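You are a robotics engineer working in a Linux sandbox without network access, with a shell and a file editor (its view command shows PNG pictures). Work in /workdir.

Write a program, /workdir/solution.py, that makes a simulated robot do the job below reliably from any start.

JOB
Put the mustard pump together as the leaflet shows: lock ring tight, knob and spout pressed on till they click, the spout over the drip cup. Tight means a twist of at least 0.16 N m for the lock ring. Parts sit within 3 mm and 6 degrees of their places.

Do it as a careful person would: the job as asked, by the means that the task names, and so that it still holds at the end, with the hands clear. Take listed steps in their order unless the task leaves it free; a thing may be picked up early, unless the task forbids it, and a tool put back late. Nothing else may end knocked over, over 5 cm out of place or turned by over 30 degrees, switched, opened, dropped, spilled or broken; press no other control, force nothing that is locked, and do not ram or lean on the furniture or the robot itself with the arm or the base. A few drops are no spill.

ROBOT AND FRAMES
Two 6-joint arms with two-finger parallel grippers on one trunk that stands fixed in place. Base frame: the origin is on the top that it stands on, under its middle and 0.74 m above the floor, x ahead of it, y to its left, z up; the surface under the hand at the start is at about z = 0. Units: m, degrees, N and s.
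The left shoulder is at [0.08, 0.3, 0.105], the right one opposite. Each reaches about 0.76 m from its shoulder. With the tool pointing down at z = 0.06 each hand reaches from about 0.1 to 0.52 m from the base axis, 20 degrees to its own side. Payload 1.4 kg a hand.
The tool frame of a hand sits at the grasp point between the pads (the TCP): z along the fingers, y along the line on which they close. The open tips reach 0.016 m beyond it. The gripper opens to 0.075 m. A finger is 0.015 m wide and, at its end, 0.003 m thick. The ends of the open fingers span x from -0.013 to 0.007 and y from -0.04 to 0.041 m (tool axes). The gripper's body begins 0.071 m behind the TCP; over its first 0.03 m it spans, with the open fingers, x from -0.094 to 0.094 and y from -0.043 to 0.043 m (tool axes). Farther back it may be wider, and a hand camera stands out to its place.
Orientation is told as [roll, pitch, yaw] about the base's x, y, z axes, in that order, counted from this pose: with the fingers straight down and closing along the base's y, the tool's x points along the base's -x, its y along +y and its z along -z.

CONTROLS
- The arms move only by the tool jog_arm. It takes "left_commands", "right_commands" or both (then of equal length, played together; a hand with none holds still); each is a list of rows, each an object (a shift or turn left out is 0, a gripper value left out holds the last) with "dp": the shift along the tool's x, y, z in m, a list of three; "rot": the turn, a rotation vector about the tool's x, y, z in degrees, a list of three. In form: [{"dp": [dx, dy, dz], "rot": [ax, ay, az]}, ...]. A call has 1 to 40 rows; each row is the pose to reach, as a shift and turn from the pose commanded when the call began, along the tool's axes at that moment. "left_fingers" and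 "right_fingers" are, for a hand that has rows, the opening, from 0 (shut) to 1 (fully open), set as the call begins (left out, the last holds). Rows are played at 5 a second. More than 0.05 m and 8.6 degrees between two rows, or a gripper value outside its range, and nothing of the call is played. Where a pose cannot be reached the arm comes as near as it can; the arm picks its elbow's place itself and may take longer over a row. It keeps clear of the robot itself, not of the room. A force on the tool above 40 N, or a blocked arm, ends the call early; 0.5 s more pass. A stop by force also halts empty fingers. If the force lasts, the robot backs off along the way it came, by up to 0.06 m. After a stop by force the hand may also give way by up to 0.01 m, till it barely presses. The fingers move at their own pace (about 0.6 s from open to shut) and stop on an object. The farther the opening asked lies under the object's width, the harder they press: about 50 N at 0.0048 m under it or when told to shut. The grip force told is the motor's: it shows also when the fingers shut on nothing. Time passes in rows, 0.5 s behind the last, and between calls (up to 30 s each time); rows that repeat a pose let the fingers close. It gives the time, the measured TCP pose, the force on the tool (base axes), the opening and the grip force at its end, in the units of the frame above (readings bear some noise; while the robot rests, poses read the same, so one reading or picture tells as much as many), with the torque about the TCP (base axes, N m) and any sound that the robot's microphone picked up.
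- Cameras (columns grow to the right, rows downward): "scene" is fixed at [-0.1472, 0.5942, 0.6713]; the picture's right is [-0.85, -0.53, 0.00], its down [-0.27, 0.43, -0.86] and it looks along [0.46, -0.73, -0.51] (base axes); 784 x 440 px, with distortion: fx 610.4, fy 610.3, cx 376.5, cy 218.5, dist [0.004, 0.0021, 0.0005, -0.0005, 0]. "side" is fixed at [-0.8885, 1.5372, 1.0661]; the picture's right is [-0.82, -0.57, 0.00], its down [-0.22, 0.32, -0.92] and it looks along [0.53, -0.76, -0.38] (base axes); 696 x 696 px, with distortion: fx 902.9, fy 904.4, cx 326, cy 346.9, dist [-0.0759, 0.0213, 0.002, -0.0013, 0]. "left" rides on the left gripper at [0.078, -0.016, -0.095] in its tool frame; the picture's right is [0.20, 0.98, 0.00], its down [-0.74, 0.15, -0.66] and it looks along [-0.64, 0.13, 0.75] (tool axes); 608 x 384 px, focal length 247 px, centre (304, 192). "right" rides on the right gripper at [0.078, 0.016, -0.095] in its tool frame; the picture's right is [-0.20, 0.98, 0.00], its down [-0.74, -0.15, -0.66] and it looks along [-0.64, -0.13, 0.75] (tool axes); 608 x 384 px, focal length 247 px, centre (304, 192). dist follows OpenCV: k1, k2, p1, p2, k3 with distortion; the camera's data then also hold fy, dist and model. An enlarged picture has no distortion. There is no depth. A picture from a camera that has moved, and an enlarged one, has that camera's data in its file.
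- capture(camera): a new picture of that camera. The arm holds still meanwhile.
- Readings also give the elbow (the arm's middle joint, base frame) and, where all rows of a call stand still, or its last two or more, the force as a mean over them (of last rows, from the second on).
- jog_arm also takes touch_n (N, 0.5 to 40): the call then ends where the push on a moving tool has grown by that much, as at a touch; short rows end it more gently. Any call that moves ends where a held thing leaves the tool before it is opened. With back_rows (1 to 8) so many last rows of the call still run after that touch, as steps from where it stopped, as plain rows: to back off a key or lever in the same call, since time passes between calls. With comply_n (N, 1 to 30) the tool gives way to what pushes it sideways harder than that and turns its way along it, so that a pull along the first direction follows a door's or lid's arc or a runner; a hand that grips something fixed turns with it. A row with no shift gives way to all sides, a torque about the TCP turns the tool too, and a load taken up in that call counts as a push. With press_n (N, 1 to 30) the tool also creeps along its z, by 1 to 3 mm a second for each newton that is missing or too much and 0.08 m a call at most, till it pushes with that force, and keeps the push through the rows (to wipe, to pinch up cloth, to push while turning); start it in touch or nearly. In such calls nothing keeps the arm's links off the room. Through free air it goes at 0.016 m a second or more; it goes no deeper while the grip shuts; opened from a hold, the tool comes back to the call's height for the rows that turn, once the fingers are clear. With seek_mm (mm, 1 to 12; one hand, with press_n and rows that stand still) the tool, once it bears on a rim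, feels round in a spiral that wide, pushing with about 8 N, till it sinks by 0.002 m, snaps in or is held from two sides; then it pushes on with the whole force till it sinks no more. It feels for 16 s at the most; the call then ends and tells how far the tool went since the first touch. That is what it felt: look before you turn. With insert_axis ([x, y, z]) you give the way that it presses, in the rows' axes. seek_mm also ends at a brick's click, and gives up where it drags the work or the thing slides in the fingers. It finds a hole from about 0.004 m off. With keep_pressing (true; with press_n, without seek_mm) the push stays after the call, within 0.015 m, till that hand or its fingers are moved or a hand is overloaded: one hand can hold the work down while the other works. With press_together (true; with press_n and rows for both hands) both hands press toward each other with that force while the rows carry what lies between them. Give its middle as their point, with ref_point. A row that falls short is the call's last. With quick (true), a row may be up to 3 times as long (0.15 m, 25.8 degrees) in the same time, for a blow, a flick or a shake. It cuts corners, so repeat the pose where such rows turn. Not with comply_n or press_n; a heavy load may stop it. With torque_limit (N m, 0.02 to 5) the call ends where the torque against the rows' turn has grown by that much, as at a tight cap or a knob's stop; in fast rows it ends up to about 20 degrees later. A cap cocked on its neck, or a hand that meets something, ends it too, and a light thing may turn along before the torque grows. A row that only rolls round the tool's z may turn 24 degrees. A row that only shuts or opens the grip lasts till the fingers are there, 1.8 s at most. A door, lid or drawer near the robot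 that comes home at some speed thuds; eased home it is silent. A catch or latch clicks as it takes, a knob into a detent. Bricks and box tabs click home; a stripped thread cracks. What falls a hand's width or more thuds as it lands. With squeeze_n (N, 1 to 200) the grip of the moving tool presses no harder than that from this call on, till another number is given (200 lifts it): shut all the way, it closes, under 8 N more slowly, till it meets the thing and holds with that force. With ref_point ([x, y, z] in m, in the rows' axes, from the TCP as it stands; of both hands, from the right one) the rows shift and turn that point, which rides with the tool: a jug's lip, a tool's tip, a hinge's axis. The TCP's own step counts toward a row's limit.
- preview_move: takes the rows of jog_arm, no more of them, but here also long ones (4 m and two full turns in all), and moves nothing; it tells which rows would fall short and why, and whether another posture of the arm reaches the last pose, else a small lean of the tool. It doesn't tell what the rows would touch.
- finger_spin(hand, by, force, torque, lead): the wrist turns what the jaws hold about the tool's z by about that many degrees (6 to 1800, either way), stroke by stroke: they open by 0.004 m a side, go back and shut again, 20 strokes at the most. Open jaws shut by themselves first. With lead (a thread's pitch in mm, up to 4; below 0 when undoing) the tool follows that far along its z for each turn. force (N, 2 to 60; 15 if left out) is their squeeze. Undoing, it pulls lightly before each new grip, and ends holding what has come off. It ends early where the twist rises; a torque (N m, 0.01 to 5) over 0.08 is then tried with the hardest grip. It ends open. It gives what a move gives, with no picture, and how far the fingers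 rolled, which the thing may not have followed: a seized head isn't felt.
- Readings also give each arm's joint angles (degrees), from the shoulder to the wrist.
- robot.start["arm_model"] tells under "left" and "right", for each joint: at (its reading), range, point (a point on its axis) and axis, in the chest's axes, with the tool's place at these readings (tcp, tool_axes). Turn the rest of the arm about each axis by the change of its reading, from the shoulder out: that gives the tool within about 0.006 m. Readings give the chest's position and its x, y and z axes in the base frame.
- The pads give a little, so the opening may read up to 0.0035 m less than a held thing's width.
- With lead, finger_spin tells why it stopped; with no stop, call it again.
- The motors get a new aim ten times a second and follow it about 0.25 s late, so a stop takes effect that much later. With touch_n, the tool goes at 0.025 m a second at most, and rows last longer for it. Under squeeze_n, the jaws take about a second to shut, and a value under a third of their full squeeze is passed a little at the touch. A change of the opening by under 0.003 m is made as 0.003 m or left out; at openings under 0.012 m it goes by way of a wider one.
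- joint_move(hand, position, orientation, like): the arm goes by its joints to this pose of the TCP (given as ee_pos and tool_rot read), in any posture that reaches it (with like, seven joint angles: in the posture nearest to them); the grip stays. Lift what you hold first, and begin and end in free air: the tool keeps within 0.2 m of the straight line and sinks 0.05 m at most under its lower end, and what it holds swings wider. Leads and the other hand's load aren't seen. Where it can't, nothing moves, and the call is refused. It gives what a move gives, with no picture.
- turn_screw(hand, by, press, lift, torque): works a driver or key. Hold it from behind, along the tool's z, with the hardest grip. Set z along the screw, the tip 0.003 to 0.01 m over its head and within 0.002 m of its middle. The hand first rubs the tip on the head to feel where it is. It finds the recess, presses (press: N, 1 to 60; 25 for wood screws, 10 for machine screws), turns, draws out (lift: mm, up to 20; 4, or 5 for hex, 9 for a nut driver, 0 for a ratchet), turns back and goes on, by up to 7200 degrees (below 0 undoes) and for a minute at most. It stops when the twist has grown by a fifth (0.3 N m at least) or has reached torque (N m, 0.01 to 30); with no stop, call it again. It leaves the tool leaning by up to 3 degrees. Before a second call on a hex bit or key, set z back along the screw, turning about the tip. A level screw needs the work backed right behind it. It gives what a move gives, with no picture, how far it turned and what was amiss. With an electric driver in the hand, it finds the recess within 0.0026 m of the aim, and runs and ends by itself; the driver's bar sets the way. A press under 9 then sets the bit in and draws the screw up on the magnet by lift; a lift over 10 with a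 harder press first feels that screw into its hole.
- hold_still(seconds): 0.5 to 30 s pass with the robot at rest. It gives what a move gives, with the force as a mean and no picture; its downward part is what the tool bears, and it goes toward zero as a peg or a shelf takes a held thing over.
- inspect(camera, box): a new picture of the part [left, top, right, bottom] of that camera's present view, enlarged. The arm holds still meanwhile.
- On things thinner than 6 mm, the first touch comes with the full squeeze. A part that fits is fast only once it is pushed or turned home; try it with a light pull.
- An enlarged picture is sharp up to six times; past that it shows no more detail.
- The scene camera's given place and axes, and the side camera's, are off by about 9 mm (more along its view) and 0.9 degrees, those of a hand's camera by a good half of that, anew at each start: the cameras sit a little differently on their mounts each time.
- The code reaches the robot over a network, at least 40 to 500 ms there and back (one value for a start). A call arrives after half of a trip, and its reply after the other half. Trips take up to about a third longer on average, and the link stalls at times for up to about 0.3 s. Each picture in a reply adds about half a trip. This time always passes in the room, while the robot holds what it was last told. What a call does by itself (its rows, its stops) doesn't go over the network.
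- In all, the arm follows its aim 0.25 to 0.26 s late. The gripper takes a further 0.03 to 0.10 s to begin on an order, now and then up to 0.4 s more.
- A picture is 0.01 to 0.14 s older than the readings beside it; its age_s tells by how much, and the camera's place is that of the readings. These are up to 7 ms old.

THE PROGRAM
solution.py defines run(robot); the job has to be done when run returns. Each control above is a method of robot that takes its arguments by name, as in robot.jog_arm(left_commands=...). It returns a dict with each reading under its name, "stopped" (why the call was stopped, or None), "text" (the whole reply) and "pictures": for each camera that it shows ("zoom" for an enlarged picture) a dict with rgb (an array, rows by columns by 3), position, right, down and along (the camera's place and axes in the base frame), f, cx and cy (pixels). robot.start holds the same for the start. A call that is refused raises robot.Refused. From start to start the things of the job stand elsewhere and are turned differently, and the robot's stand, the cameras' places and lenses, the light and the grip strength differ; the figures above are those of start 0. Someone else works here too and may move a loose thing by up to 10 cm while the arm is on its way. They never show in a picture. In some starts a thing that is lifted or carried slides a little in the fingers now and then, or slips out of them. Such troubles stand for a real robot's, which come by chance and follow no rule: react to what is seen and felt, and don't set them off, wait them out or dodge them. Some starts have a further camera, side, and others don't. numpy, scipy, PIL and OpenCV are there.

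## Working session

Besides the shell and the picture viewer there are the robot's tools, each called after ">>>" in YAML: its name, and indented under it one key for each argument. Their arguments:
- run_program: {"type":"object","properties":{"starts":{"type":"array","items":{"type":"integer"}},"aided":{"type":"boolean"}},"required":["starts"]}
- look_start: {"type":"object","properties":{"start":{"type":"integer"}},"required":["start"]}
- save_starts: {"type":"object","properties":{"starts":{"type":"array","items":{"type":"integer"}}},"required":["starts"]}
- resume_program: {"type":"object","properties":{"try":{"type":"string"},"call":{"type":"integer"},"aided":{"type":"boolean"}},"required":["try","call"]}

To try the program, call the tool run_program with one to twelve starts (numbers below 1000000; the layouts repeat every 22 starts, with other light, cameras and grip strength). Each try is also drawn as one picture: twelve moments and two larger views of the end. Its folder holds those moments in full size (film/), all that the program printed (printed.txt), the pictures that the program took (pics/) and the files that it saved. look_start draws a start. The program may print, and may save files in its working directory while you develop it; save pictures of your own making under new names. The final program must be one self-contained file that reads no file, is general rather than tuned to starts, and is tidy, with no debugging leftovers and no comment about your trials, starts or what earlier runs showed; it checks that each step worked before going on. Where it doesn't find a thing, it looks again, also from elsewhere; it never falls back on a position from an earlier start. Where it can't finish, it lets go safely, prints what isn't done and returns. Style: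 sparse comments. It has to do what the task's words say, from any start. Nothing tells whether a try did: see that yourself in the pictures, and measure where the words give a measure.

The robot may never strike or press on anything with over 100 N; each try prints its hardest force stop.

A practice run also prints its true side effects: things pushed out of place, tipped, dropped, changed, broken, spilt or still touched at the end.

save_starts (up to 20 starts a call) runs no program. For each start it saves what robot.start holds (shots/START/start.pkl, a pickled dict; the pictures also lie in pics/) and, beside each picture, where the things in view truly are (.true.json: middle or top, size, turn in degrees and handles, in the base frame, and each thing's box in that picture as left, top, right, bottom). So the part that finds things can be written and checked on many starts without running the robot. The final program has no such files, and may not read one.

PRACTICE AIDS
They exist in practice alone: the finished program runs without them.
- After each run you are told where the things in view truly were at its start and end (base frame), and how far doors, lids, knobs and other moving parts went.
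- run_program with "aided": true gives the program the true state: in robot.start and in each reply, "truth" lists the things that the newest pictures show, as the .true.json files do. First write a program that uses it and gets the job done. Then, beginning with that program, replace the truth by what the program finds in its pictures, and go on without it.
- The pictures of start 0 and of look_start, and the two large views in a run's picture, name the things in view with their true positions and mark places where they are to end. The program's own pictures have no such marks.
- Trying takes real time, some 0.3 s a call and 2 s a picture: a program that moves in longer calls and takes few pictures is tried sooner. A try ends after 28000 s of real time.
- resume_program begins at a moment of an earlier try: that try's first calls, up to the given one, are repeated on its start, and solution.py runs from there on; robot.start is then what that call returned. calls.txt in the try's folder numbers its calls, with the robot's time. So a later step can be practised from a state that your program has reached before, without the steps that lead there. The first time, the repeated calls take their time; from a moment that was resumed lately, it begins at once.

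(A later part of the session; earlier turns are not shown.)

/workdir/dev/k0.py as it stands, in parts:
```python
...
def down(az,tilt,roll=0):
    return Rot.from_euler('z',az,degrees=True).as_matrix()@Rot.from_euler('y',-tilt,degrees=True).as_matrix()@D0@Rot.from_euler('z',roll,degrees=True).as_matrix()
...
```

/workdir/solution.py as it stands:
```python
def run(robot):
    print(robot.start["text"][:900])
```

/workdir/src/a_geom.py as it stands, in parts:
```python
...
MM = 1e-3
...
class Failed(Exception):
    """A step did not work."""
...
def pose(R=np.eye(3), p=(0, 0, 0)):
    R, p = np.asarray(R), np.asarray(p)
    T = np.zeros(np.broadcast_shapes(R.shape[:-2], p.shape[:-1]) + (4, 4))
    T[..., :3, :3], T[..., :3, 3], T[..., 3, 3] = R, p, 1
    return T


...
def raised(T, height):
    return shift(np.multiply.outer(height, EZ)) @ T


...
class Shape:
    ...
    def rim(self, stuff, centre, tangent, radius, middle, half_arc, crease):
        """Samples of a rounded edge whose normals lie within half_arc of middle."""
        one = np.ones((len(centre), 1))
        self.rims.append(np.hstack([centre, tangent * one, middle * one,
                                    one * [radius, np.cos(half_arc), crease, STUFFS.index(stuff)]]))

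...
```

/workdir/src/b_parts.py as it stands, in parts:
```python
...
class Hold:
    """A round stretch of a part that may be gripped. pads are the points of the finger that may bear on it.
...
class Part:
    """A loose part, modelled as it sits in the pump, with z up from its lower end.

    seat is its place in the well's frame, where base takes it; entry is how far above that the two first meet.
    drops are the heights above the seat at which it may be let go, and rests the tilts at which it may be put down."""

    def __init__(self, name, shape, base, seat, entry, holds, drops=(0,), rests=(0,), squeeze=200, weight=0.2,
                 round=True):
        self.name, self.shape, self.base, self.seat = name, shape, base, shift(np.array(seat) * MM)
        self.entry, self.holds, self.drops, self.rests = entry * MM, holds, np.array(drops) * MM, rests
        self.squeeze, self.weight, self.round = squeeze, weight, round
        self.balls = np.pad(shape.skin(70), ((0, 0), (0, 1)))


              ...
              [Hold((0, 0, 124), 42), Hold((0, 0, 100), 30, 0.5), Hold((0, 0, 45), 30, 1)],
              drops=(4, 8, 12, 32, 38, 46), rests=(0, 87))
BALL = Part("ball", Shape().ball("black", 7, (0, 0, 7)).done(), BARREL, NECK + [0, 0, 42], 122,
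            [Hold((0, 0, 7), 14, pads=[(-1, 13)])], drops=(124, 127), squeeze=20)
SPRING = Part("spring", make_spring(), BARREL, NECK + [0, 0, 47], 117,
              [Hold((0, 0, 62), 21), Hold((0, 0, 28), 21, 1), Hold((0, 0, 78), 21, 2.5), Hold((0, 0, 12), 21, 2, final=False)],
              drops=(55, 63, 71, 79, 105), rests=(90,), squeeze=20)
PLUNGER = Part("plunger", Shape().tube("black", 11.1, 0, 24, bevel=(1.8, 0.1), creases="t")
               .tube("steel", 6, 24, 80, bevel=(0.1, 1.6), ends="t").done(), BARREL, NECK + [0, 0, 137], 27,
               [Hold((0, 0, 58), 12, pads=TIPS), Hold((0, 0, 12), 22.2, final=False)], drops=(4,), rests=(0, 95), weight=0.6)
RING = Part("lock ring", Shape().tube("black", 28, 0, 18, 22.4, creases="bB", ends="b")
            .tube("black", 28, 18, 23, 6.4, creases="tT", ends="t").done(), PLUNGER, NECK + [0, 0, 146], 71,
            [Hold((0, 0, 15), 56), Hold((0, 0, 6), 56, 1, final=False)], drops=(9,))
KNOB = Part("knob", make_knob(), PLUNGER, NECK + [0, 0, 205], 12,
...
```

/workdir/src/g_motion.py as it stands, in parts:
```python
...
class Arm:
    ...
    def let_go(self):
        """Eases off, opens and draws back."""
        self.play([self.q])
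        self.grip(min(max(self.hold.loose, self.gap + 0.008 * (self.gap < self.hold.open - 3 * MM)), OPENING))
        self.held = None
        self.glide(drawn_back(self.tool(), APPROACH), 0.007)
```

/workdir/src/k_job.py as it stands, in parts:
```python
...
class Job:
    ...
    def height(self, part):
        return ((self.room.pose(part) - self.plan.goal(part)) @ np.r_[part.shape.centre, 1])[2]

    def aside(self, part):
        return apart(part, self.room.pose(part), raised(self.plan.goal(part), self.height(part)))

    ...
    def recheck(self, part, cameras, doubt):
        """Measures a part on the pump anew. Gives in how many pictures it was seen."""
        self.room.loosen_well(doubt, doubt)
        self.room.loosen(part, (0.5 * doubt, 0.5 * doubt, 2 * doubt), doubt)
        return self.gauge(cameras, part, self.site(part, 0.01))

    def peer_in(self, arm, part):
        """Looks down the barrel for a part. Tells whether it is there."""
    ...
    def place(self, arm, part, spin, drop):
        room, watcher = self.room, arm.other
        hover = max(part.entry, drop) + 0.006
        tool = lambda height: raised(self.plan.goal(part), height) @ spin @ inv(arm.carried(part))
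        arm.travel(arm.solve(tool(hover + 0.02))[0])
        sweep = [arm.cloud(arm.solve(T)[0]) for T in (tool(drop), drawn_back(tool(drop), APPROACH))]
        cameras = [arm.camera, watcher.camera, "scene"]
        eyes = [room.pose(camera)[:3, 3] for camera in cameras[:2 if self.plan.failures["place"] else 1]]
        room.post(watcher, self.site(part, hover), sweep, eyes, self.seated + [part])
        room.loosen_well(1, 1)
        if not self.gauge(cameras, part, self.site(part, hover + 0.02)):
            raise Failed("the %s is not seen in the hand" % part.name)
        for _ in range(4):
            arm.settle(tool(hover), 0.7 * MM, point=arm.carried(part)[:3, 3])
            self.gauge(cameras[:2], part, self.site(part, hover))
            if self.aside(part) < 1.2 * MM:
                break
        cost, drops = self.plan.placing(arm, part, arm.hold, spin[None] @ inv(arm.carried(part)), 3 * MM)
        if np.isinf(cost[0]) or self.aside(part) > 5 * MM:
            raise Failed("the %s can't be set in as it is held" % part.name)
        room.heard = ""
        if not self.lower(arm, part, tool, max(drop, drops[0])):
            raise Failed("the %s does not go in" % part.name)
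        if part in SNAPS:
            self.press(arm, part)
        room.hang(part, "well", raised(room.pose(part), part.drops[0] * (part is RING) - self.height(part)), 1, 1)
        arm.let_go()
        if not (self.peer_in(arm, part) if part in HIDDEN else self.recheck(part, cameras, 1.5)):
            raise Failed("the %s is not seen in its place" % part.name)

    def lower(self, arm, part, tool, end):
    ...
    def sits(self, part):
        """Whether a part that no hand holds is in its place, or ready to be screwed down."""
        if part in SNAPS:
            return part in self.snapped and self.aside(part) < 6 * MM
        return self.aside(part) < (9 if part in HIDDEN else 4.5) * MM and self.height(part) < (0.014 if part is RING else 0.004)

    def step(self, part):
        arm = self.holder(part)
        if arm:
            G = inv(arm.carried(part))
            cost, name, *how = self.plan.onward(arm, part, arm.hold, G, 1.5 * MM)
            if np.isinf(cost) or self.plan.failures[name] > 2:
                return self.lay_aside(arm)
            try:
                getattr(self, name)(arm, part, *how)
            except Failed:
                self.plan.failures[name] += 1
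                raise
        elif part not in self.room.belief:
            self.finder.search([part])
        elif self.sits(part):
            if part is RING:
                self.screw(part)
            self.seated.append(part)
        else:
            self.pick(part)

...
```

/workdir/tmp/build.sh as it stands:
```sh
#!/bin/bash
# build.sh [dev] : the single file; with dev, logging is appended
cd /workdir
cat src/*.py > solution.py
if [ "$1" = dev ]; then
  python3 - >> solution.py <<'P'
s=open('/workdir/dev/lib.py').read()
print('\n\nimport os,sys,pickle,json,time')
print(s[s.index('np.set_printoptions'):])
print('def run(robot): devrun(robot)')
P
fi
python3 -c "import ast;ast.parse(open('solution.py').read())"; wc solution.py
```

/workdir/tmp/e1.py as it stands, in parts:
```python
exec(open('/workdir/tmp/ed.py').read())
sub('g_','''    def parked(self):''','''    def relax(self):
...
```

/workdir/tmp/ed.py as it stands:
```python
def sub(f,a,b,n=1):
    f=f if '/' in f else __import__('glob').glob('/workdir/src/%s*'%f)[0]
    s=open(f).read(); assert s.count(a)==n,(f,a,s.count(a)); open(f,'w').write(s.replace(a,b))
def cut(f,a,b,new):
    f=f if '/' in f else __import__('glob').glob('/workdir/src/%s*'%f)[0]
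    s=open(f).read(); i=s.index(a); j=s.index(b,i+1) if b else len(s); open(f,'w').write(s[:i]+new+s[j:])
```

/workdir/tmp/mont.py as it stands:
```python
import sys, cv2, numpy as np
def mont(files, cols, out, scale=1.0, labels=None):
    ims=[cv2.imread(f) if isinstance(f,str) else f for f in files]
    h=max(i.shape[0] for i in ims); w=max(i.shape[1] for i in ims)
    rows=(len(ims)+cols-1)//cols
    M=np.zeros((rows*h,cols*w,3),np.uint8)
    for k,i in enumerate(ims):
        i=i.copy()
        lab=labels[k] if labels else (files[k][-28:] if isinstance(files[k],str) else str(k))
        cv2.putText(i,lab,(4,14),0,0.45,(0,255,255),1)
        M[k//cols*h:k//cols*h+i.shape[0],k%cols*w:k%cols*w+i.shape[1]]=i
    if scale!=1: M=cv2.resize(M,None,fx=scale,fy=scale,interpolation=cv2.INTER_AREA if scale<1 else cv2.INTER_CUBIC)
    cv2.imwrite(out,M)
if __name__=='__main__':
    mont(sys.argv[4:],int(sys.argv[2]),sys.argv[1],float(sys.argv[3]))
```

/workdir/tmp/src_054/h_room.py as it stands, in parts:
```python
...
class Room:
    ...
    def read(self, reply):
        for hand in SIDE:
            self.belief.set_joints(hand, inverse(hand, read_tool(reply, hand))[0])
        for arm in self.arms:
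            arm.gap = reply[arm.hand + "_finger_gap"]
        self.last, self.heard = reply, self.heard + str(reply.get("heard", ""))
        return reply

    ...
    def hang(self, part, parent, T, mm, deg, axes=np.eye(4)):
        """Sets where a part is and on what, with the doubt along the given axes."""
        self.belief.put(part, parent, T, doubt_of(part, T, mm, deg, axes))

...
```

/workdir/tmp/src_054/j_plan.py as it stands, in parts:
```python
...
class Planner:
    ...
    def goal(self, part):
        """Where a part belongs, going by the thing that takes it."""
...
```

```bash
cd /workdir; python3 - <<'P'
exec(open('/workdir/tmp/ed.py').read())
sub('k_','''        room.hang(part, "well", raised(room.pose(part), part.drops[0] * (part is RING) - self.height(part)), 1, 1)
        arm.let_go()
        if not (self.peer_in(arm, part) if part in HIDDEN else self.recheck(part, cameras, 1.5)):
            raise Failed("the %s is not seen in its place" % part.name)
''','''        fallen = raised(self.plan.goal(part), part.drops[0] * (part is RING))
        room.hang(part, "well", fallen if part.drops[0] else raised(room.pose(part), -self.height(part)), 1, 1)
        arm.let_go()
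        seen = self.peer_in(arm, part) if part in HIDDEN else self.recheck(part, cameras, 1.5)
        if not (seen and self.sits(part)):
            raise Failed("the %s is not seen in its place" % part.name)
''')
cut('k_','''        if part in SNAPS:
            return part in self.snapped''','''
    def step(''','''        if part in SNAPS:
            return part in self.snapped and self.aside(part) < 6 * MM
        return self.aside(part) < part.slack[0] and self.height(part) < part.slack[1]
''')
sub('b_','''    drops are the heights above the seat at which it may be let go, and rests the tilts at which it may be put down."""

    def __init__(self, name, shape, base, seat, entry, holds, drops=(0,), rests=(0,), squeeze=200, weight=0.2,
                 round=True):
''','''    drops are the heights above the seat at which it may be let go, and rests the tilts at which it may be put down.
    slack is how far aside and how high it may seem when it is in: less than if it had caught on a rim."""

    def __init__(self, name, shape, base, seat, entry, holds, drops=(0,), rests=(0,), slack=(4.5, 4), squeeze=200,
                 weight=0.2, round=True):
''')
sub('b_','''        self.squeeze, self.weight, self.round = squeeze, weight, round
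''','''        self.slack, self.squeeze, self.weight, self.round = np.array(slack) * MM, squeeze, weight, round
''')
sub('b_','drops=(4, 8, 12, 32, 38, 46), rests=(0, 87))','drops=(4, 8, 12, 32, 38, 46), rests=(0, 87), slack=(12, 8))')
sub('b_','drops=(124, 127), squeeze=20)','drops=(124, 127), slack=(12, 4), squeeze=20)')
sub('b_','rests=(90,), squeeze=20)','rests=(90,), slack=(12, 4), squeeze=20)')
sub('b_','''Hold((0, 0, 12), 22.2, final=False)], drops=(4,), rests=(0, 95), weight=0.6)''','''Hold((0, 0, 12), 22.2, final=False)],
               drops=(4,), rests=(0, 95), slack=(9, 4), weight=0.6)''')
sub('b_','drops=(9,))','drops=(9,), slack=(4.5, 14))')
P
cat dev/lib.py; cat src/a_geom.py | sed -n 1,110p
```

```text
import os; os.environ.setdefault("OPENBLAS_NUM_THREADS","1")
import glob,sys,pickle,json,os,time
sys.path.insert(0,'/workdir/tmp')
from mont import mont
for _f in sorted(glob.glob('/workdir/src/*.py')): exec(compile(open(_f).read(),_f,'exec'))
np.set_printoptions(precision=2,suppress=True,linewidth=170)
def draw(pic,items,things=(),gamma=.8,scale=1,crop=None,pad=25):
    im=(255*(pic.levels[0][...,::-1]/255)**gamma).astype(np.uint8).copy()
    o=np.zeros(2); us=[outline_in(pic,s,T,things,700) for s,T in items]
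    if crop:
        U=np.vstack([u[0] for u in us])
        if len(U)<3: return np.zeros((crop,crop,3),np.uint8)
        c=(U.min(0)+U.max(0))/2; h=(U.max(0)-U.min(0)).max()/2+pad; scale=crop/2/h; o=c-h
    size=(crop,crop) if crop else tuple((pic.size*scale).astype(int))
    im=cv2.warpAffine(im,np.array([[scale,0,-o[0]*scale],[0,scale,-o[1]*scale]]),size,flags=cv2.INTER_CUBIC)
    for u,n,st,J in us:
        for p,s in zip((u-o)*scale,st): cv2.circle(im,(int(round(p[0])),int(round(p[1]))),1 if scale>1.5 else 0,(0,255,0) if s>=0 else (255,0,255),-1)
    return im
def fmt(T): 
    return '[%6.1f %6.1f %6.1f] yaw %6.1f lean %4.1f'%(*(T[:3,3]*1e3),heading(T)/DEG,lean(T)/DEG)
TN={'drip cup':'drip cup','lid':'pump lid','barrel':'pump barrel','ball':'valve ball','plunger':'pump plunger','lock ring':'lock ring','knob':'pump knob','spout':'pump spout','spring':'pump spring'}
class Tap:
    """dev wrapper of the robot: logs calls, keeps the newest truth"""
    def __init__(s,robot):
        s.robot=robot; s.start=robot.start; s.truth={t['name']:t for t in robot.start.get('truth',[])}; s.n=0; s.clock=0; s.last=robot.start
        s.obs=[]; s.Refused=robot.Refused; s.f=open('log.txt','w'); s.t0=time.process_time()
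    def log(s,*a):
        if s.obs: o=s.obs; s.obs=[]; s.log(' obs',' | '.join(o))
        print('#%d t%.0f c%.0f'%(s.n,s.clock,time.process_time()-s.t0),*a,file=s.f,flush=True)
    def __getattr__(s,k):
        def call(**kw):
            try: r=getattr(s.robot,k)(**kw); s.n+=1
            except s.Refused as e: s.log('REFUSED',k,e); raise
            for t in r.get('truth') or []: s.truth[t['name']]=t
            if 'clock' in r: s.clock=r['clock']; s.last=r
            if r.get('stopped'): s.log('STOPPED',r['stopped'][:90])
            for l in r.get('text','').split('\n'):
                if 'out of reach' in l: s.log('REACH',l[50:200])
            for key in r:
                if 'sound' in key or 'hear' in key: s.log('SOUND',key,r[key])
            return r
        return call
def instrument(tap,save=False):
    global fit_pose
    orig=Room.observe
    def observe(self,pic,name,*a,**k):
        T0=self.pose(name); fit=orig(self,pic,name,*a,**k); nm=getattr(name,'name',name); c=self.shape(name).centre
        d=(apply(fit.T,c[None])-apply(T0,c[None]))[0]*1e3
        if fit.count: tap.obs.append('%s:%s %.2f%s/%d %.1f'%(pic.camera[0],nm[-5:],fit.score,'' if fit.good else '!',fit.count,length(d)))
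        if save and fit.count and (nm not in('well','board') or save>1): cv2.imwrite('o%03d_%s_%s.jpg'%(tap.n,pic.camera[0],nm.replace(' ','')),draw(pic,[(self.shape(name),self.pose(name))],self.screens(name,*k.get('without',())))[::(1 if pic.camera=='scene' else -1),::(1 if pic.camera=='scene' else -1)])
        return fit
    Room.observe=observe
def slim(p): return dict(on_board=getattr(p,'on_board',None),data=p.data,T=p.T,camera=p.camera,blockers=[('c',np.c_[s.c,s.r],B) if isinstance(s,Cloud) else ('s',[FINGERS[1],FINGERS[-1],PALM].index(s),B) for s,B in p.blockers],grey=p.grey)
def fat(d):
    p=Picture(d['data'],d['T'],[(Cloud(b[1]) if b[0]=='c' else (FINGERS[1],FINGERS[-1],PALM)[b[1]],b[2]) for b in d['blockers'] if isinstance(b,tuple)]); p.camera=d['camera']; p.grey=d['grey']; p.on_board=d.get('on_board'); return p
import copyreg
def _part(n): return next(p for p in PARTS if p.name==n)
class _P(pickle.Pickler):
    def persistent_id(s,o):
        if isinstance(o,Part): return ('p',o.name)
        if isinstance(o,Hold): return next(('h',p.name,p.holds.index(o)) for p in PARTS if o in p.holds)
        if isinstance(o,Tap): return ('t',)
        if isinstance(o,Cloud): return ('c',np.c_[o.c,o.r])
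        if o is LEAFLET or o is LEAFLET_ANYWHERE: return ('l',o is LEAFLET)
        if isinstance(o,Picture): return ('pic',slim(o) if hasattr(o,'camera') else dict(data=o.data,T=o.T,camera=None,blockers=[],grey=o.grey))
        if isinstance(o,(Job,Room,Arm,Belief,Planner)) : return None
def save(job,name):
    objs=dict(job=job.__dict__.copy(),room=job.room.__dict__.copy(),belief=job.room.belief.__dict__,arms=[a.__dict__.copy() for a in job.room.arms])
    for k in ('room','plan','finder'): objs['job'].pop(k,None)
    for k in ('belief','arms','robot'): objs['room'].pop(k)
    objs['room']['last']={k:v for k,v in job.room.last.items() if k!='pictures'}
    for a in objs['arms']: a.pop('room')
    objs['n']=job.room.robot.n; objs['truth']=job.room.robot.truth
    _P(open(name+'.pkl','wb')).dump(objs); job.room.robot.log('SAVED',name)
def load(path,tap):
    class U(pickle.Unpickler):
        def persistent_load(s,i): return _part(i[1]) if i[0]=='p' else _part(i[1]).holds[i[2]] if i[0]=='h' else fat(i[1]) if i[0]=='pic' else Cloud(i[1]) if i[0]=='c' else (LEAFLET_ANYWHERE,LEAFLET)[i[1]] if i[0]=='l' else tap
    o=U(open(path,'rb')).load(); job=Job.__new__(Job); room=Room.__new__(Room); b=Belief(); b.__dict__.update(o['belief'])
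    for h in SIDE:
        if (h,'flex') not in b.slots: b.renew((h,'flex'),np.diag(JOINT_FLEX**2))
    room.heard=''; room.wary=False; room.leaflet=(LEAFLET_ANYWHERE,LEAFLET_AT); room.cloths=[]; room.__dict__.update(o['room'],belief=b,robot=tap,arms=[])
    for a in o['arms']: arm=Arm.__new__(Arm); arm.__dict__.update(dict(adrift=True,bend=np.zeros(6),offset=np.zeros(6),lead=np.zeros(6),friction=FRICTION),**a); arm.room=room; room.arms.append(arm)
    job.snapped=[]; job.__dict__.update(o['job'],room=room,plan=Planner(room))
    if 'Finder' in globals(): job.finder=Finder(room)
    if tap is not None: tap.n=o['n']; tap.truth=o['truth']; room.last=tap.start if 'right_ee_pos' in tap.start else room.last
    return job
def wrapm(cls,name,before=None,after=None):
    orig=getattr(cls,name)
    def f(self,*a,**k):
        if before: before(self,*a,**k)
        r=orig(self,*a,**k)
        if after: after(self,r,*a,**k)
        return r
    setattr(cls,name,f)
def trace(tap):
    L=tap.log
    wrapm(Arm,'settle',after=lambda s,r,T,*a,**k: L(' settle',s.hand[0],(s.tool()-T)[:3,3]*1e3,'off',(s.offset/DEG).round(1),*(('dq',((s.q-s.aim)/DEG).round(1),'q',(s.q/DEG).round(),tap.last.get(s.hand+'_ft_force')) if r>0.004 else ())))
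    wrapm(Arm,'glide',after=lambda s,r,T,*a,**k: sys._getframe(2).f_code.co_name!='settle' and L(' glide',s.hand[0],'z %.1f'%(T[2,3]*1e3),(s.tool()-T)[:3,3]*1e3,'F',tap.last.get(s.hand+'_ft_force'),'T',tap.last.get(s.hand+'_torque')))
    wrapm(Arm,'travel',after=lambda s,r,q,*a,**k: L(' travel',s.hand[0],np.round(q/DEG).astype(int),(s.tool()-s.tool(q))[:3,3]*1e3))
    wrapm(Arm,'grip',after=lambda s,r,*a,**k: L(' grip',s.hand[0],'%.1f'%(s.gap*1e3),tap.last.get(s.hand+'_gripper_force')))
    wrapm(Room,'hang',before=lambda s,p,par,T,*a,**k: sys._getframe(2).f_code.co_name=='catch_slip' and L(' SLIP',(T-s.pose(p))[:3,3]*1e3,(lambda v:'%.2f/%d %.2f/%d ev %.0f'%(v['same'].score,v['same'].count,v['slid'].score,v['slid'].count,v['move']@v['slid'].info@v['move']))(sys._getframe(2).f_locals)))
    wrapm(Job,'lower',before=lambda s,a,p,t,e: L(' lower aside %.1f h %.1f end %.1f'%(s.aside(p)*1e3,s.height(p)*1e3,e*1e3)),after=lambda s,r,a,p,t,e: L(' lowered',r,'aside %.1f h %.1f'%(s.aside(p)*1e3,s.height(p)*1e3)))
    def gt(s,p):
        t=tap.truth.get(TN[p.name]); w=tap.truth.get('mustard well')
        return t and w and 'truth %s yaw %s tilt %s well %s %s'%(t['centre'],t['yaw'],t['tilt'],w['centre'][:2],w['yaw'])
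    wrapm(Job,'fit',before=lambda s,p: L('=====',p.name),after=lambda s,r,p: (L('DONE',p.name,fmt(inv(s.room.pose('well'))@s.room.pose(p)),gt(s,p)),save(s,'s_'+p.name.replace(' ',''))))
    wrapm(Job,'recover',before=lambda s,p,e: L('TROUBLE',type(e).__name__,e,gt(s,p)))
    wrapm(Job,'grasp',before=lambda s,a,p,h,G: L('GRASP',p.name,a.hand,p.holds.index(h),'tilt %.0f'%(np.arccos(-(s.room.pose(p)@G)[2,2])/DEG),fmt(s.room.pose(p))))
    wrapm(Job,'pick',after=lambda s,r,p: save(s,'s_held%d'%tap.n))
    wrapm(Belief,'widen',before=lambda s,a,b,f: tap.obs.append('WIDEN'))
    wrapm(Job,'peer_in',after=lambda s,r,a,p: L('PEER',p.name,r))
    wrapm(Job,'sits',after=lambda s,r,p: s.over_pump(p) and L('SITS',r,'aside %.1f h %.1f'%(s.aside(p)*1e3,s.height(p)*1e3)))
    wrapm(Planner,'onward',after=lambda s,r,a,p,h,G,leeway=0: leeway and L('ONWARD',r[1],'%.1f'%r[0]))
    wrapm(Finder,'look_closer',after=lambda s,r,p,spot: L('CLOSER',p.name,r))
    wrapm(Finder,'search',after=lambda s,r,parts,*a: L('FOUND',[(p.name[-4:],(s.room.pose(p)[:3]@np.r_[p.shape.centre,1]*1e3).round().astype(int).tolist(),round(lean(s.room.pose(p))/DEG)) for p in parts if p in s.room.belief]))
def from_truth(job,tap,p):
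    room=job.room; t=tap.truth[TN[p.name]]; off=room.pose('board')[:3,3]-np.r_[tap.truth['blue drying board']['centre'][:2],0]
    T=shift(np.array(t['centre'])+off)@turn(EZ,(t['yaw']+90)*DEG)@shift(-p.shape.centre); room.hang(p,'board',T,(2,2,.4),(.3,.3,2)); tap.log('TRUTH',p.name,t)

def devrun(robot,resume=None,parts=None,pics=True):
    tap=Tap(robot); instrument(tap,pics); trace(tap); job=load(resume,tap) if resume else Job(tap)
    try:
        if not resume: job.take_stock(); save(job,'s_found')
        for part in parts or PARTS:
            if part not in job.seated: job.fit(part)
    except (Failed,robot.Refused) as e: print('Gave up:',e); tap.log('GAVE UP',e)
    job.withdraw(); tap.log('END',[p.name for p in PARTS if p not in job.seated]); print('left',[p.name for p in PARTS if p not in job.seated])
"""Puts the mustard pump together: cup, lid, barrel, ball, spring, plunger, lock ring, knob, spout.

The cameras and the arms' joints are calibrated on the drying board and the well. The parts are
found by colour and fitted by their outlines. Grips and paths are planned against a model of the room.
"""
from collections import Counter
from contextlib import suppress
from functools import cache

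import cv2
import numpy as np
from scipy.ndimage import gaussian_filter, gaussian_filter1d, maximum_filter
from scipy.spatial import ConvexHull
from scipy.spatial.distance import cdist
from scipy.spatial.transform import Rotation

MM = 1e-3
DEG = np.pi / 180
EX, EY, EZ = np.eye(3)


class Failed(Exception):
    """A step did not work."""


class Stopped(Failed):
    """The robot ended a move early."""


class Shifted(Failed):
    """The well is not where it was."""


class Lost(Failed):
    """A part can't be found."""


class NoWay(Failed):
    """An arm has no free way; nothing has moved."""


# ---------------------------------------------------------------- poses

def unit(v):
    return v / (np.linalg.norm(v, axis=-1, keepdims=True) + 1e-12)


def length(v):
    return np.linalg.norm(v, axis=-1)


def pose(R=np.eye(3), p=(0, 0, 0)):
    R, p = np.asarray(R), np.asarray(p)
    T = np.zeros(np.broadcast_shapes(R.shape[:-2], p.shape[:-1]) + (4, 4))
    T[..., :3, :3], T[..., :3, 3], T[..., 3, 3] = R, p, 1
    return T


def shift(p):
    return pose(p=p)


def turn(axis, angle):
    K = np.cross(np.eye(3), np.asarray(axis, float))
    a = np.asarray(angle, float)[..., None, None]
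    return pose(np.eye(3) + np.sin(a) * K + (1 - np.cos(a)) * K @ K)


def inv(T):
    R = np.swapaxes(T[..., :3, :3], -1, -2)
    return pose(R, -(R @ T[..., :3, 3:])[..., 0])


def apply(T, X):
    return X @ np.swapaxes(T[..., :3, :3], -1, -2) + T[..., None, :3, 3]


def twist(v):
    v = np.array(v, float)
    return pose(Rotation.from_rotvec(v[..., 3:].reshape(-1, 3)).as_matrix().reshape(v.shape[:-1] + (3, 3)), v[..., :3])


def untwist(T):
    rotation = Rotation.from_matrix(T[..., :3, :3].reshape(-1, 3, 3)).as_rotvec()
    return np.concatenate([T[..., :3, 3], rotation.reshape(T.shape[:-2] + (3,))], -1)


def raised(T, height):
    return shift(np.multiply.outer(height, EZ)) @ T


def drawn_back(T, distance):
    return T @ shift(-np.multiply.outer(distance, EZ))


def about(point, T):
    return shift(point) @ T @ shift(-np.asarray(point))


def swing(a, b):
    """The least rotation that takes direction a to direction b."""
    axis = np.cross(a, b)
    return turn(unit(axis) if length(axis) > 1e-9 else EX, np.arctan2(length(axis), a @ b))


def lean(T):
    return np.arccos(np.clip(T[..., 2, 2], -1, 1))


def heading(T):
```

```bash
cd /workdir; cat src/i_find.py; cat runs/057_start234/printed.txt; ls runs/057_start234 runs/057_start234/film
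```

```text
# ---------------------------------------------------------------- finding the parts

CELL = 3 * MM
REGION = np.array([[-0.33, -0.49, 0], [0.23, 0.43, 0.15]])
LOOKS = ["white", "black", "steel", "red", "yellow"]
TILTS_AT_REST = {BALL: (0,), SPRING: (0, 90), LID: (0, 6), KNOB: (0, 15, 65, 180), RING: (0, 18, 90, 180),
                 BARREL: (0, 87, 180), CUP: (0, 15, 90, 180), PLUNGER: (0, 45, 95), SPOUT: (0, -95, 95, -112, 112, -80, 80)}
LEVEL = {0, 65, 87, 90, 95, -95, 180}
LEDGES = [grid(np.linspace(-0.145, -0.075, 6), np.linspace(-0.064, 0.064, 9), 0.012),
          grid(np.linspace(-0.06, 0.06, 9), np.linspace(-0.05, 0.05, 8), 0.134)]
NEIGHBOURHOOD = grid(np.linspace(-0.12, 0.12, 9), np.linspace(-0.12, 0.12, 9), 0.03)
HOLDERS = {BALL: BALL_STAND + 23 * EZ, SPRING: SPRING_HOLDER + 12 * EZ}


def looks(pic, screens, behind):
    """For each pixel, how much it looks like each stuff and, last, whether it counts."""
    w, h = pic.size
    u = np.stack(np.meshgrid(np.arange(1.5, w, 4), np.arange(1.5, h, 4)), -1)
    X = pic.ground(u.reshape(-1, 2), 0.013)
    shown, pale = (cv2.resize(m.reshape(u.shape[:2]).astype(np.float32), None, fx=4, fy=4)[:h, :w]
                   for m in (pic.sees(X, screens), X[:, 0] > behind))
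    F = pic.colour(cv2.GaussianBlur(pic.levels[0], (0, 0), 0.8))
    L, a, b = np.moveaxis(F, -1, 0)
    table = ramp(-a - b, 0.09, 0.145) * ramp(L, -1.0, -0.7)
    grey, dark = (1 - table) * ramp(b - a, 0.38, 0.26) * ramp(a - b, 0.3, 0.15), ramp(L, -0.55, -0.85)
    usual = pic.colour(cv2.medianBlur(pic.data["rgb"], 31).astype(np.float32))
    odd = np.min([length((F - c) * [1, 2.5, 2.5]) for c in (usual, BOARD_COLOUR, TABLE_COLOUR)], axis=0)
    mirror = ramp(odd, 0.1, 0.25) * ramp(a - b, 0.3, 0.15)
    paper = pale * (1 - dark)
    maps = [grey * ramp(L, -0.9, -0.6) * (1 - paper), np.maximum(grey, ramp(L, -0.95, -1.3) * (a < 0.2)) * dark,
            np.maximum(grey, 0.9 * mirror) * (1 - 0.6 * paper), likeness(F, "red"), likeness(F, "yellow"), 1 + 0 * L]
    weight = cv2.erode(shown, np.ones((3, 3))) * (1 - 0.6 * paper * grey)
    return (np.stack(maps, -1) * weight[..., None]).astype(np.float32)


class Volume:
    """For each small cube of a region, the share of the pictures that show each stuff there."""

    def __init__(self, pics, lo, hi, screens, behind):
        self.lo, self.size = lo, ((hi - lo) / CELL).astype(int)
        nx, ny, nz = self.size
        sums = np.zeros((nz, ny, nx, len(LOOKS) + 1), np.float32)
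        for pic in pics:
            maps = looks(pic, screens, behind)
            P = np.array([[pic.f, 0, pic.c[0]], [0, pic.f, pic.c[1]], [0, 0, 1]]) @ (inv(pic.T) @ pose(CELL * np.eye(3), lo))[:3]
            depth = (P[2, 0] * np.arange(nx) + P[2, 1] * np.arange(ny)[:, None]).astype(np.float32)
            for k in range(nz):
                H = np.c_[P[:, :2], P[:, 2] * k + P[:, 3]]
                layer = cv2.warpPerspective(maps, H, (nx, ny), flags=cv2.INTER_LINEAR | cv2.WARP_INVERSE_MAP)
                sums[k] += layer * (depth > 0.06 - H[2, 2])[..., None]
        self.views = sums[..., -1].T
        self.share = np.ascontiguousarray((sums[..., :-1] / (sums[..., -1:] + 0.25)).T)

    def at(self, X, stuff):
        i = np.rint((X - self.lo) / CELL).astype(np.int32)
        inside = ((i >= 0) & (i < self.size)).all(-1)
        return self.share[stuff, i[..., 0] * inside, i[..., 1] * inside, i[..., 2] * inside] * inside

    def match(self, part, tilt, Ts):
        """How well a part at each pose fills its stuff and leaves free air round it."""
        X, stuff, expected = template(part, tilt)
        share, count = self.at(apply(Ts, X), stuff), len(X) - len(expected)
        return share[:, :count].mean(1) * (1 - ramp(share[:, count:], expected + 0.15, 0.9).mean(1)) ** 1.5

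    def clear(self, shape, T):
        """Takes out what a known thing accounts for."""
        i = np.argwhere(self.share.max(0) > 0.2)
        X = apply(inv(T), self.lo + CELL * i)
        near = ((X > shape.lo - 0.005) & (X < shape.hi + 0.005)).all(1)
        i = i[near][shape.distance(X[near], False) < (2 if shape is BOARD else 5) * MM].T
        self.share[:, i[0], i[1], i[2]] = 0

    def leads(self, part):
        """The spots where most of a part's stuff is seen that nothing accounts for."""
        seen = ramp(self.share[template(part, 0)[1][0], :, :, 1:9], 0.7, 0.95) * (self.views[:, :, 1:9] > 1.5)
        mass = gaussian_filter(seen.mean(2), 6, mode="constant")
        i = np.argwhere((mass == maximum_filter(mass, 31)) & (mass > 0.01))
        return np.c_[self.lo[:2] + CELL * i, np.full(len(i), 0.02)][np.argsort(-mass[i[:, 0], i[:, 1]])]

    def cloths(self):
        """Balls that fill what is red or yellow and stands on the table."""
        coloured = (self.share[3:].max(0) > 0.7) & (self.views > 1.5)
        X = self.lo + CELL * (np.argwhere(np.logical_and.accumulate(coloured[::5, ::5, 2::4], axis=2)) * [5, 5, 4] + [0, 0, 2])
        return np.c_[X, np.full(len(X), 0.006)]


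def rest(part, tilt):
    """A part lying at a tilt, centred over the origin with its lowest point at zero."""
    T = turn(EX, tilt * DEG) @ shift(-part.shape.centre)
    return raised(T, -moved(T, part.balls)[:, 2].min())


@cache
def template(part, tilt, count=80):
    """Points just inside a part and then just outside it, the stuff nearest to each, and the share
    of the views from above in which those outside are seen against the part."""
    shape, T = part.shape, rest(part, tilt)
    X = np.random.default_rng(0).uniform(shape.lo - 0.011, shape.hi + 0.011, (8000, 3))
    X = X[(np.abs(shape.distance(X, False) - 8 * MM) < 3 * MM) & (apply(T, X)[:, 2] > 0)]
    views = (turn(EZ, np.arange(10) * 2.4) @ turn(EY, np.linspace(15, 55, 10) * DEG))[:, :3, 2] @ T[:3, :3]
    expected = np.mean([shape.hides(X - 0.2 * v, 9 * v, MM) for v in views], axis=0)
    X, expected = X[expected < 0.35][:count], expected[expected < 0.35][:count]
    stuffs, d = zip(*shape.distances(X, False))
    stuff, d = np.array([LOOKS.index(s) for s in stuffs])[np.argmin(d, 0)], np.min(d, 0)
    outward = unit(np.transpose([shape.distance(X + 1e-5 * e, False) - d for e in np.eye(3)]) * 1e5)
    return np.vstack([X - outward * (d[:, None] + 3 * MM), X]), np.r_[stuff, stuff], expected


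def apart(part, A, B):
    """How far a part is moved between poses, not counting turns that leave it as it is."""
    X = part.shape.centre + np.diag(part.shape.hi - part.shape.centre) * [not part.round, not part.round, part is not BALL]
    return length(apply(A, np.vstack([X, 2 * part.shape.centre - X])) - apply(B, np.vstack([X, 2 * part.shape.centre - X]))).max(-1)


def doubt_at_rest(part, tilt, T, mm, deg):
    flat = tilt in LEVEL
    return doubt_of(part, T, (mm, mm, mm * (0.3 if flat else 1)), (0.1 * deg, 0.1 * deg, deg) if flat else deg)


class Finder:
    def __init__(self, room):
        self.room = room

    def guesses(self, volume, part, floors):
        """The tilts and poses at which a part matches the volume best."""
        step, found = 1 + (part is LID), []
        xy = grid(*(volume.lo[k] + CELL * np.arange(0, volume.size[k], step) for k in (0, 1)), 0)
        for floor in floors:
            k = int((floor - volume.lo[2]) / CELL)
            low = volume.share[template(part, 0)[1].min(), :, :, k + 1:k + 6].max(2)
            near = xy[maximum_filter(low, 7 + 16 * (part in (PLUNGER, SPOUT, KNOB, BARREL)))[::step, ::step].ravel() > 0.5]
            for tilt in TILTS_AT_REST[part]:
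                X, stuff, expected = template(part, tilt)
                for yaw in [0] if part.round and tilt % 180 == 0 else np.arange(0, 360, 12):
                    T, places = raised(turn(EZ, yaw * DEG) @ rest(part, tilt), floor), near
                    for k in (slice(0, 4), slice(4, 16)):
                        places = places[volume.at(places[:, None] + apply(T, X[k]), stuff[k]).mean(1) > 0.35]
                    score = volume.match(part, tilt, shift(places) @ T) - 0.04 * (tilt != 0)
                    found += [(score[k], tilt, shift(places[k]) @ T) for k in np.argsort(-score)[:15]]
        kept = []
        for score, tilt, T in sorted(found, key=lambda f: -f[0])[:2500]:
            same = np.array([K for t, K in kept if t == tilt]).reshape(-1, 4, 4)
            close = length((same - T) @ np.r_[part.shape.centre, 1]) < 0.04
            if len(same) < 8 and close.sum() < 1 + 2 * (part is PLUNGER and tilt > 0) and (apart(part, same, T) > 0.02).all():
                kept.append((tilt, T))
        return kept + [(tilt, about(apply(T, part.shape.centre[None])[0], turn(EZ, np.pi)) @ T) for tilt, T in kept
                       if part is LID or part is BARREL and tilt % 180 or 0 < tilt < 30]

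    def rate(self, volume, part, tilt, Ts):
        """The match, less what speaks against a pose: floating, sinking in, standing over the board's edge, or an odd tilt."""
        supports = [(TABLE, np.eye(4))] + self.room.solids(part)
        gap = clearance(supports, moved(Ts, part.balls), 0.02)
        odd = 0.05 * (tilt != 0 and part is not SPOUT) + 0.1 * (lean(Ts) > 135 * DEG) * (part is not KNOB)
        centre = (inv(self.room.pose("board")) @ Ts)[:, :3] @ np.r_[part.shape.centre, 1]
        overhang = (np.abs(centre[:, :2]) - [0.145, 0.295]).max(1) * (tilt % 180 == 0) * (centre[:, 2] > part.shape.centre[2] + 0.006)
        return volume.match(part, tilt, Ts) - 0.3 * ramp(np.abs(gap), 2 * MM, 0.015) - 0.2 * ramp(overhang, 0, 0.005) - odd

    def refine(self, volume, part, tilt, T):
        for size in (1, 1, 0.6, 0.3):
            root = np.linalg.cholesky(doubt_at_rest(part, tilt, T, 2.5 * size, 6 * size))
            Ts = T @ twist(np.vstack([np.zeros(6), self.room.rng.normal(size=(100, 6)) @ root.T]))
            best = Ts[np.argsort(-self.rate(volume, part, tilt, Ts))[:6]]
            T = best[0] @ twist(untwist(inv(best[0]) @ best).mean(0))
        return self.rate(volume, part, tilt, T[None])[0], tilt, T

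    def confirm(self, part, tilt, T, pics):
        """Fits a part's outline in the pictures that show it best."""
        screens, X = self.room.screens(part), apply(T, part.balls[::-3, :3])
        worth = [pic.sees(X, screens).mean() ** 2 * (pic.f / length(pic.T[:3, 3] - X[0])) ** 0.5 for pic in pics]
        best = [pics[k] for k in np.argsort(worth)[::-1][:5] if worth[k] > 0]
        return fit_pose(part.shape, T, best, doubt_at_rest(part, tilt, T, 2.5, 5), screens, slack=1.2 * MM)

    def candidates(self, volume, part, pics):
        """Rated fits of a part, the best first."""
        if part in HOLDERS:
            T = self.room.pose("board") @ shift(HOLDERS[part] * MM)
            fit = max((self.confirm(part, 0, T @ spin, pics) for spin in SPINS[::9]), key=Fit.merit)
            if fit.merit() > 0.4 and volume.at(apply(fit.T, template(part, 0)[0][:80]), template(part, 0)[1][0]).mean() > 0.4:
                return [(1 + fit.merit(), 0, fit)]
        guesses = sorted((self.refine(volume, part, *guess) for guess in self.guesses(volume, part, (0, 0.012))), key=lambda g: -g[0])
        fits = [(tilt, self.confirm(part, tilt, T, pics)) for score, tilt, T in guesses[:12] if score > guesses[0][0] - 0.25]
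        rated = [(self.rate(volume, part, tilt, fit.T[None])[0] + fit.merit(), tilt, fit) for tilt, fit in fits]
        return sorted(rated, key=lambda c: -c[0])

    def volume(self, pics, lo, hi):
        room, (leaflet, at) = self.room, self.room.leaflet
        B = room.pose("board")
        volume = Volume(room.placed(pics), lo, hi, room.screens("board"), (B @ at)[0, 3])
        for shape, T in room.solids() + [(leaflet, B @ at @ shift([0.004, 0, 0]))]:
            volume.clear(shape, T)
        return volume

    def accept(self, part, tilt, fit):
        self.room.belief.put(part, "board", fit.T, doubt_at_rest(part, tilt, fit.T, 2, 3))

    def close_ups(self, part, points):
        """Enlarged pictures of the points from up to three sides."""
        room, pics = self.room, []
        near = room.arms[int(points[:, 1].mean() < 0)]
        for arm in [near] * 3 + [near.other] * 3:
            if len(pics) < 3:
                room.post(arm, points, beside=[pic.T[:3, 3] for pic in pics], without=[part], height=(35, 80))
                wide = room.picture(arm.camera)
                if wide.sees(points).mean() > 0.5 and room.register(wide):
                    pics.append(room.picture(arm.camera, points))
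                else:
                    arm.park()
        return room.placed(pics)

    def look_on_well(self, part):
        """Tries a part's outline all over the well's foot and the lid, where its colour doesn't tell it apart."""
        room = self.room
        for ledge in LEDGES:
            spots, screens, fits = apply(room.pose("well"), ledge), room.screens(part), []
            pics = self.close_ups(part, spots + 0.02 * EZ * (np.arange(len(spots)) % 3)[:, None])
            for tilt in set(TILTS_AT_REST[part]) & LEVEL:
                Ts = np.vstack(shift(spots)[:, None] @ SPINS[::36 if part.round and tilt % 180 == 0 else 2]) @ rest(part, tilt)
                for T in Ts[clearance(room.solids(part), moved(raised(Ts, 0.007), part.balls)) > -0.005]:
                    fits.append((tilt, fit_pose(part.shape, T, pics[:1], doubt_at_rest(part, tilt, T, 5, 6), screens, searches=1)))
            fits = [(tilt, self.confirm(part, tilt, fit.T, pics)) for tilt, fit in sorted(fits, key=lambda f: -f[1].merit())[:30]]
            if fits and max(fit.merit() for tilt, fit in fits) > 0.5:
                return self.accept(part, *max(fits, key=lambda f: f[1].merit()))

    def look_closer(self, part, spot):
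        """Looks for a part round a spot. Tells whether it is there."""
        room, size = self.room, max(part.shape.radius, 0.05)
        pics = self.close_ups(part, spot + np.vstack([grid((-size, size), (-size, size), z) for z in (-0.02, max(spot[2], 0.04))]))
        reach = np.array([size + 0.045, size + 0.045, 0])
        found = self.candidates(self.volume(pics, spot * [1, 1, 0] - reach, spot * [1, 1, 0] + reach + 0.15 * EZ), part, pics)
        if len(pics) > 1 and found and found[0][0] > 0.95:
            self.accept(part, *found[0][1:])
        return part in room.belief

    def find(self, parts, pics):
        """Finds parts in the pictures, and looks closer where they leave a doubt."""
        room, doubts = self.room, {}
        volume = self.volume(pics, *(REGION + room.pose("board")[:3, 3] * [1, 1, 0]))
        for part in sorted(parts, key=list(TILTS_AT_REST).index):
            (score, tilt, fit), *others = self.candidates(volume, part, pics) or [(0, 0, None)]
            if score > 0.95:
                self.accept(part, tilt, fit)
                volume.clear(part.shape, fit.T)
            if score < 1.15 or len(parts) == 1 or any(s > score - 0.06 and apart(part, f.T, fit.T) > 6 * MM for s, t, f in others):
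                doubts[part] = score, tilt, fit
        balls = moved(inv(room.pose("board")), volume.cloths())
        if KNOB in room.belief and not room.cloths and (np.abs(balls[:, 1]) > 0.36).any():
            room.cloths = [(Cloud(balls[np.abs(balls[:, 1]) > 0.36]), np.eye(4))]
        for part, (score, tilt, fit) in doubts.items():
            room.forget(part)
            spots = list(apply(fit.T, part.shape.centre[None]) if score > 0.85 else []) + list(volume.leads(part)[:3])
            if not any(self.look_closer(part, spot) for spot in spots) and score > 1.15:
                self.accept(part, tilt, fit)

    def search(self, parts, pics=()):
        """Finds parts: in the pictures given or round their last place, and then everywhere from new sides."""
        room, pics = self.room, list(pics)
        near = [room.pose(part)[:3, 3] * [1, 1, 0] + NEIGHBOURHOOD for part in parts if part in room.belief]
        room.wary = True
        for part in parts:
            room.forget(part)
        for cells in ([None] if pics else near) + [apply(room.pose("board"), WORKTOP)] * 2:
            if cells is not None:
                pics = room.look_round(cells, pics, room.arms)
            self.find([part for part in parts if part not in room.belief], pics)
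            if all(part in room.belief for part in parts):
                break
        if len(parts) == 1 and parts[0] not in room.belief:
            self.look_on_well(parts[0])
        room.wary = False
        if not all(part in room.belief for part in parts):
            raise Lost("not found: " + ", ".join(part.name for part in parts if part not in room.belief))

    def find_well(self):
        """Finds the well, with what is on it, after it was moved."""
        room = self.room
        pics = room.look_round(room.pose("well")[:3, 3] + NEIGHBOURHOOD, [], [arm for arm in room.arms if not arm.held])
        offsets = room.rng.uniform(-1, 1, (6000, 6)) * [0.11, 0.11, 0, 0, 0, 0.5]
        jar = np.vstack([grid(np.linspace(-0.06, 0.06, 4), np.linspace(-0.05, 0.05, 4), z) for z in (0.03, 0.07, 0.12)])
        Ts = room.pose("well") @ twist(offsets)
        yellow = sum(likeness(pic.colour(pic.rgb_at(pic.project(apply(Ts, jar))[0], 1)), "yellow").mean(1)
                     for pic in room.placed(pics))
        fit = max((fit_pose(WELL, T, pics, spread((8, 8, 0.3), (0.1, 0.1, 8)), FIXTURES[1:], slack=MM)
                   for T in Ts[np.argsort(-yellow)[:12]]), key=Fit.merit)
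        if fit.merit() < 0.4:
            raise Lost("not found: well")
        room.belief.put("well", "board", fit.T, spread((2, 2, 0.1), (0.03, 0.03, 1.5)))
Trying the barrel again: the left arm was stopped: out of reach
Trying the barrel again: the well is not where it was
Trying the barrel again: the well is not where it was
Trying the barrel again: the barrel is not where it was
Gave up: not found: barrel
Not fitted: barrel, ball, spring, plunger, lock ring, knob, spout
runs/057_start234:
calls.txt
film
film.png
pics
printed.txt
solution.py

runs/057_start234/film:
00_0s.png
01_27s.png
02_66s.png
03_97s.png
04_156s.png
05_210s.png
06_304s.png
07_388s.png
08_496s.png
09_622s.png
10_870s.png
11_1000s.png
```

```bash
cd /workdir; tmp/build.sh dev; python3 -c "
for n in range(243,300): 
    if n%22 in (14,17,10,21,1): print(n,n%22,end='; ')"
```

```text
  2451  15895 129955 solution.py
243 1; 252 10; 256 14; 259 17; 263 21; 265 1; 274 10; 278 14; 281 17; 285 21; 287 1; 296 10; 
```

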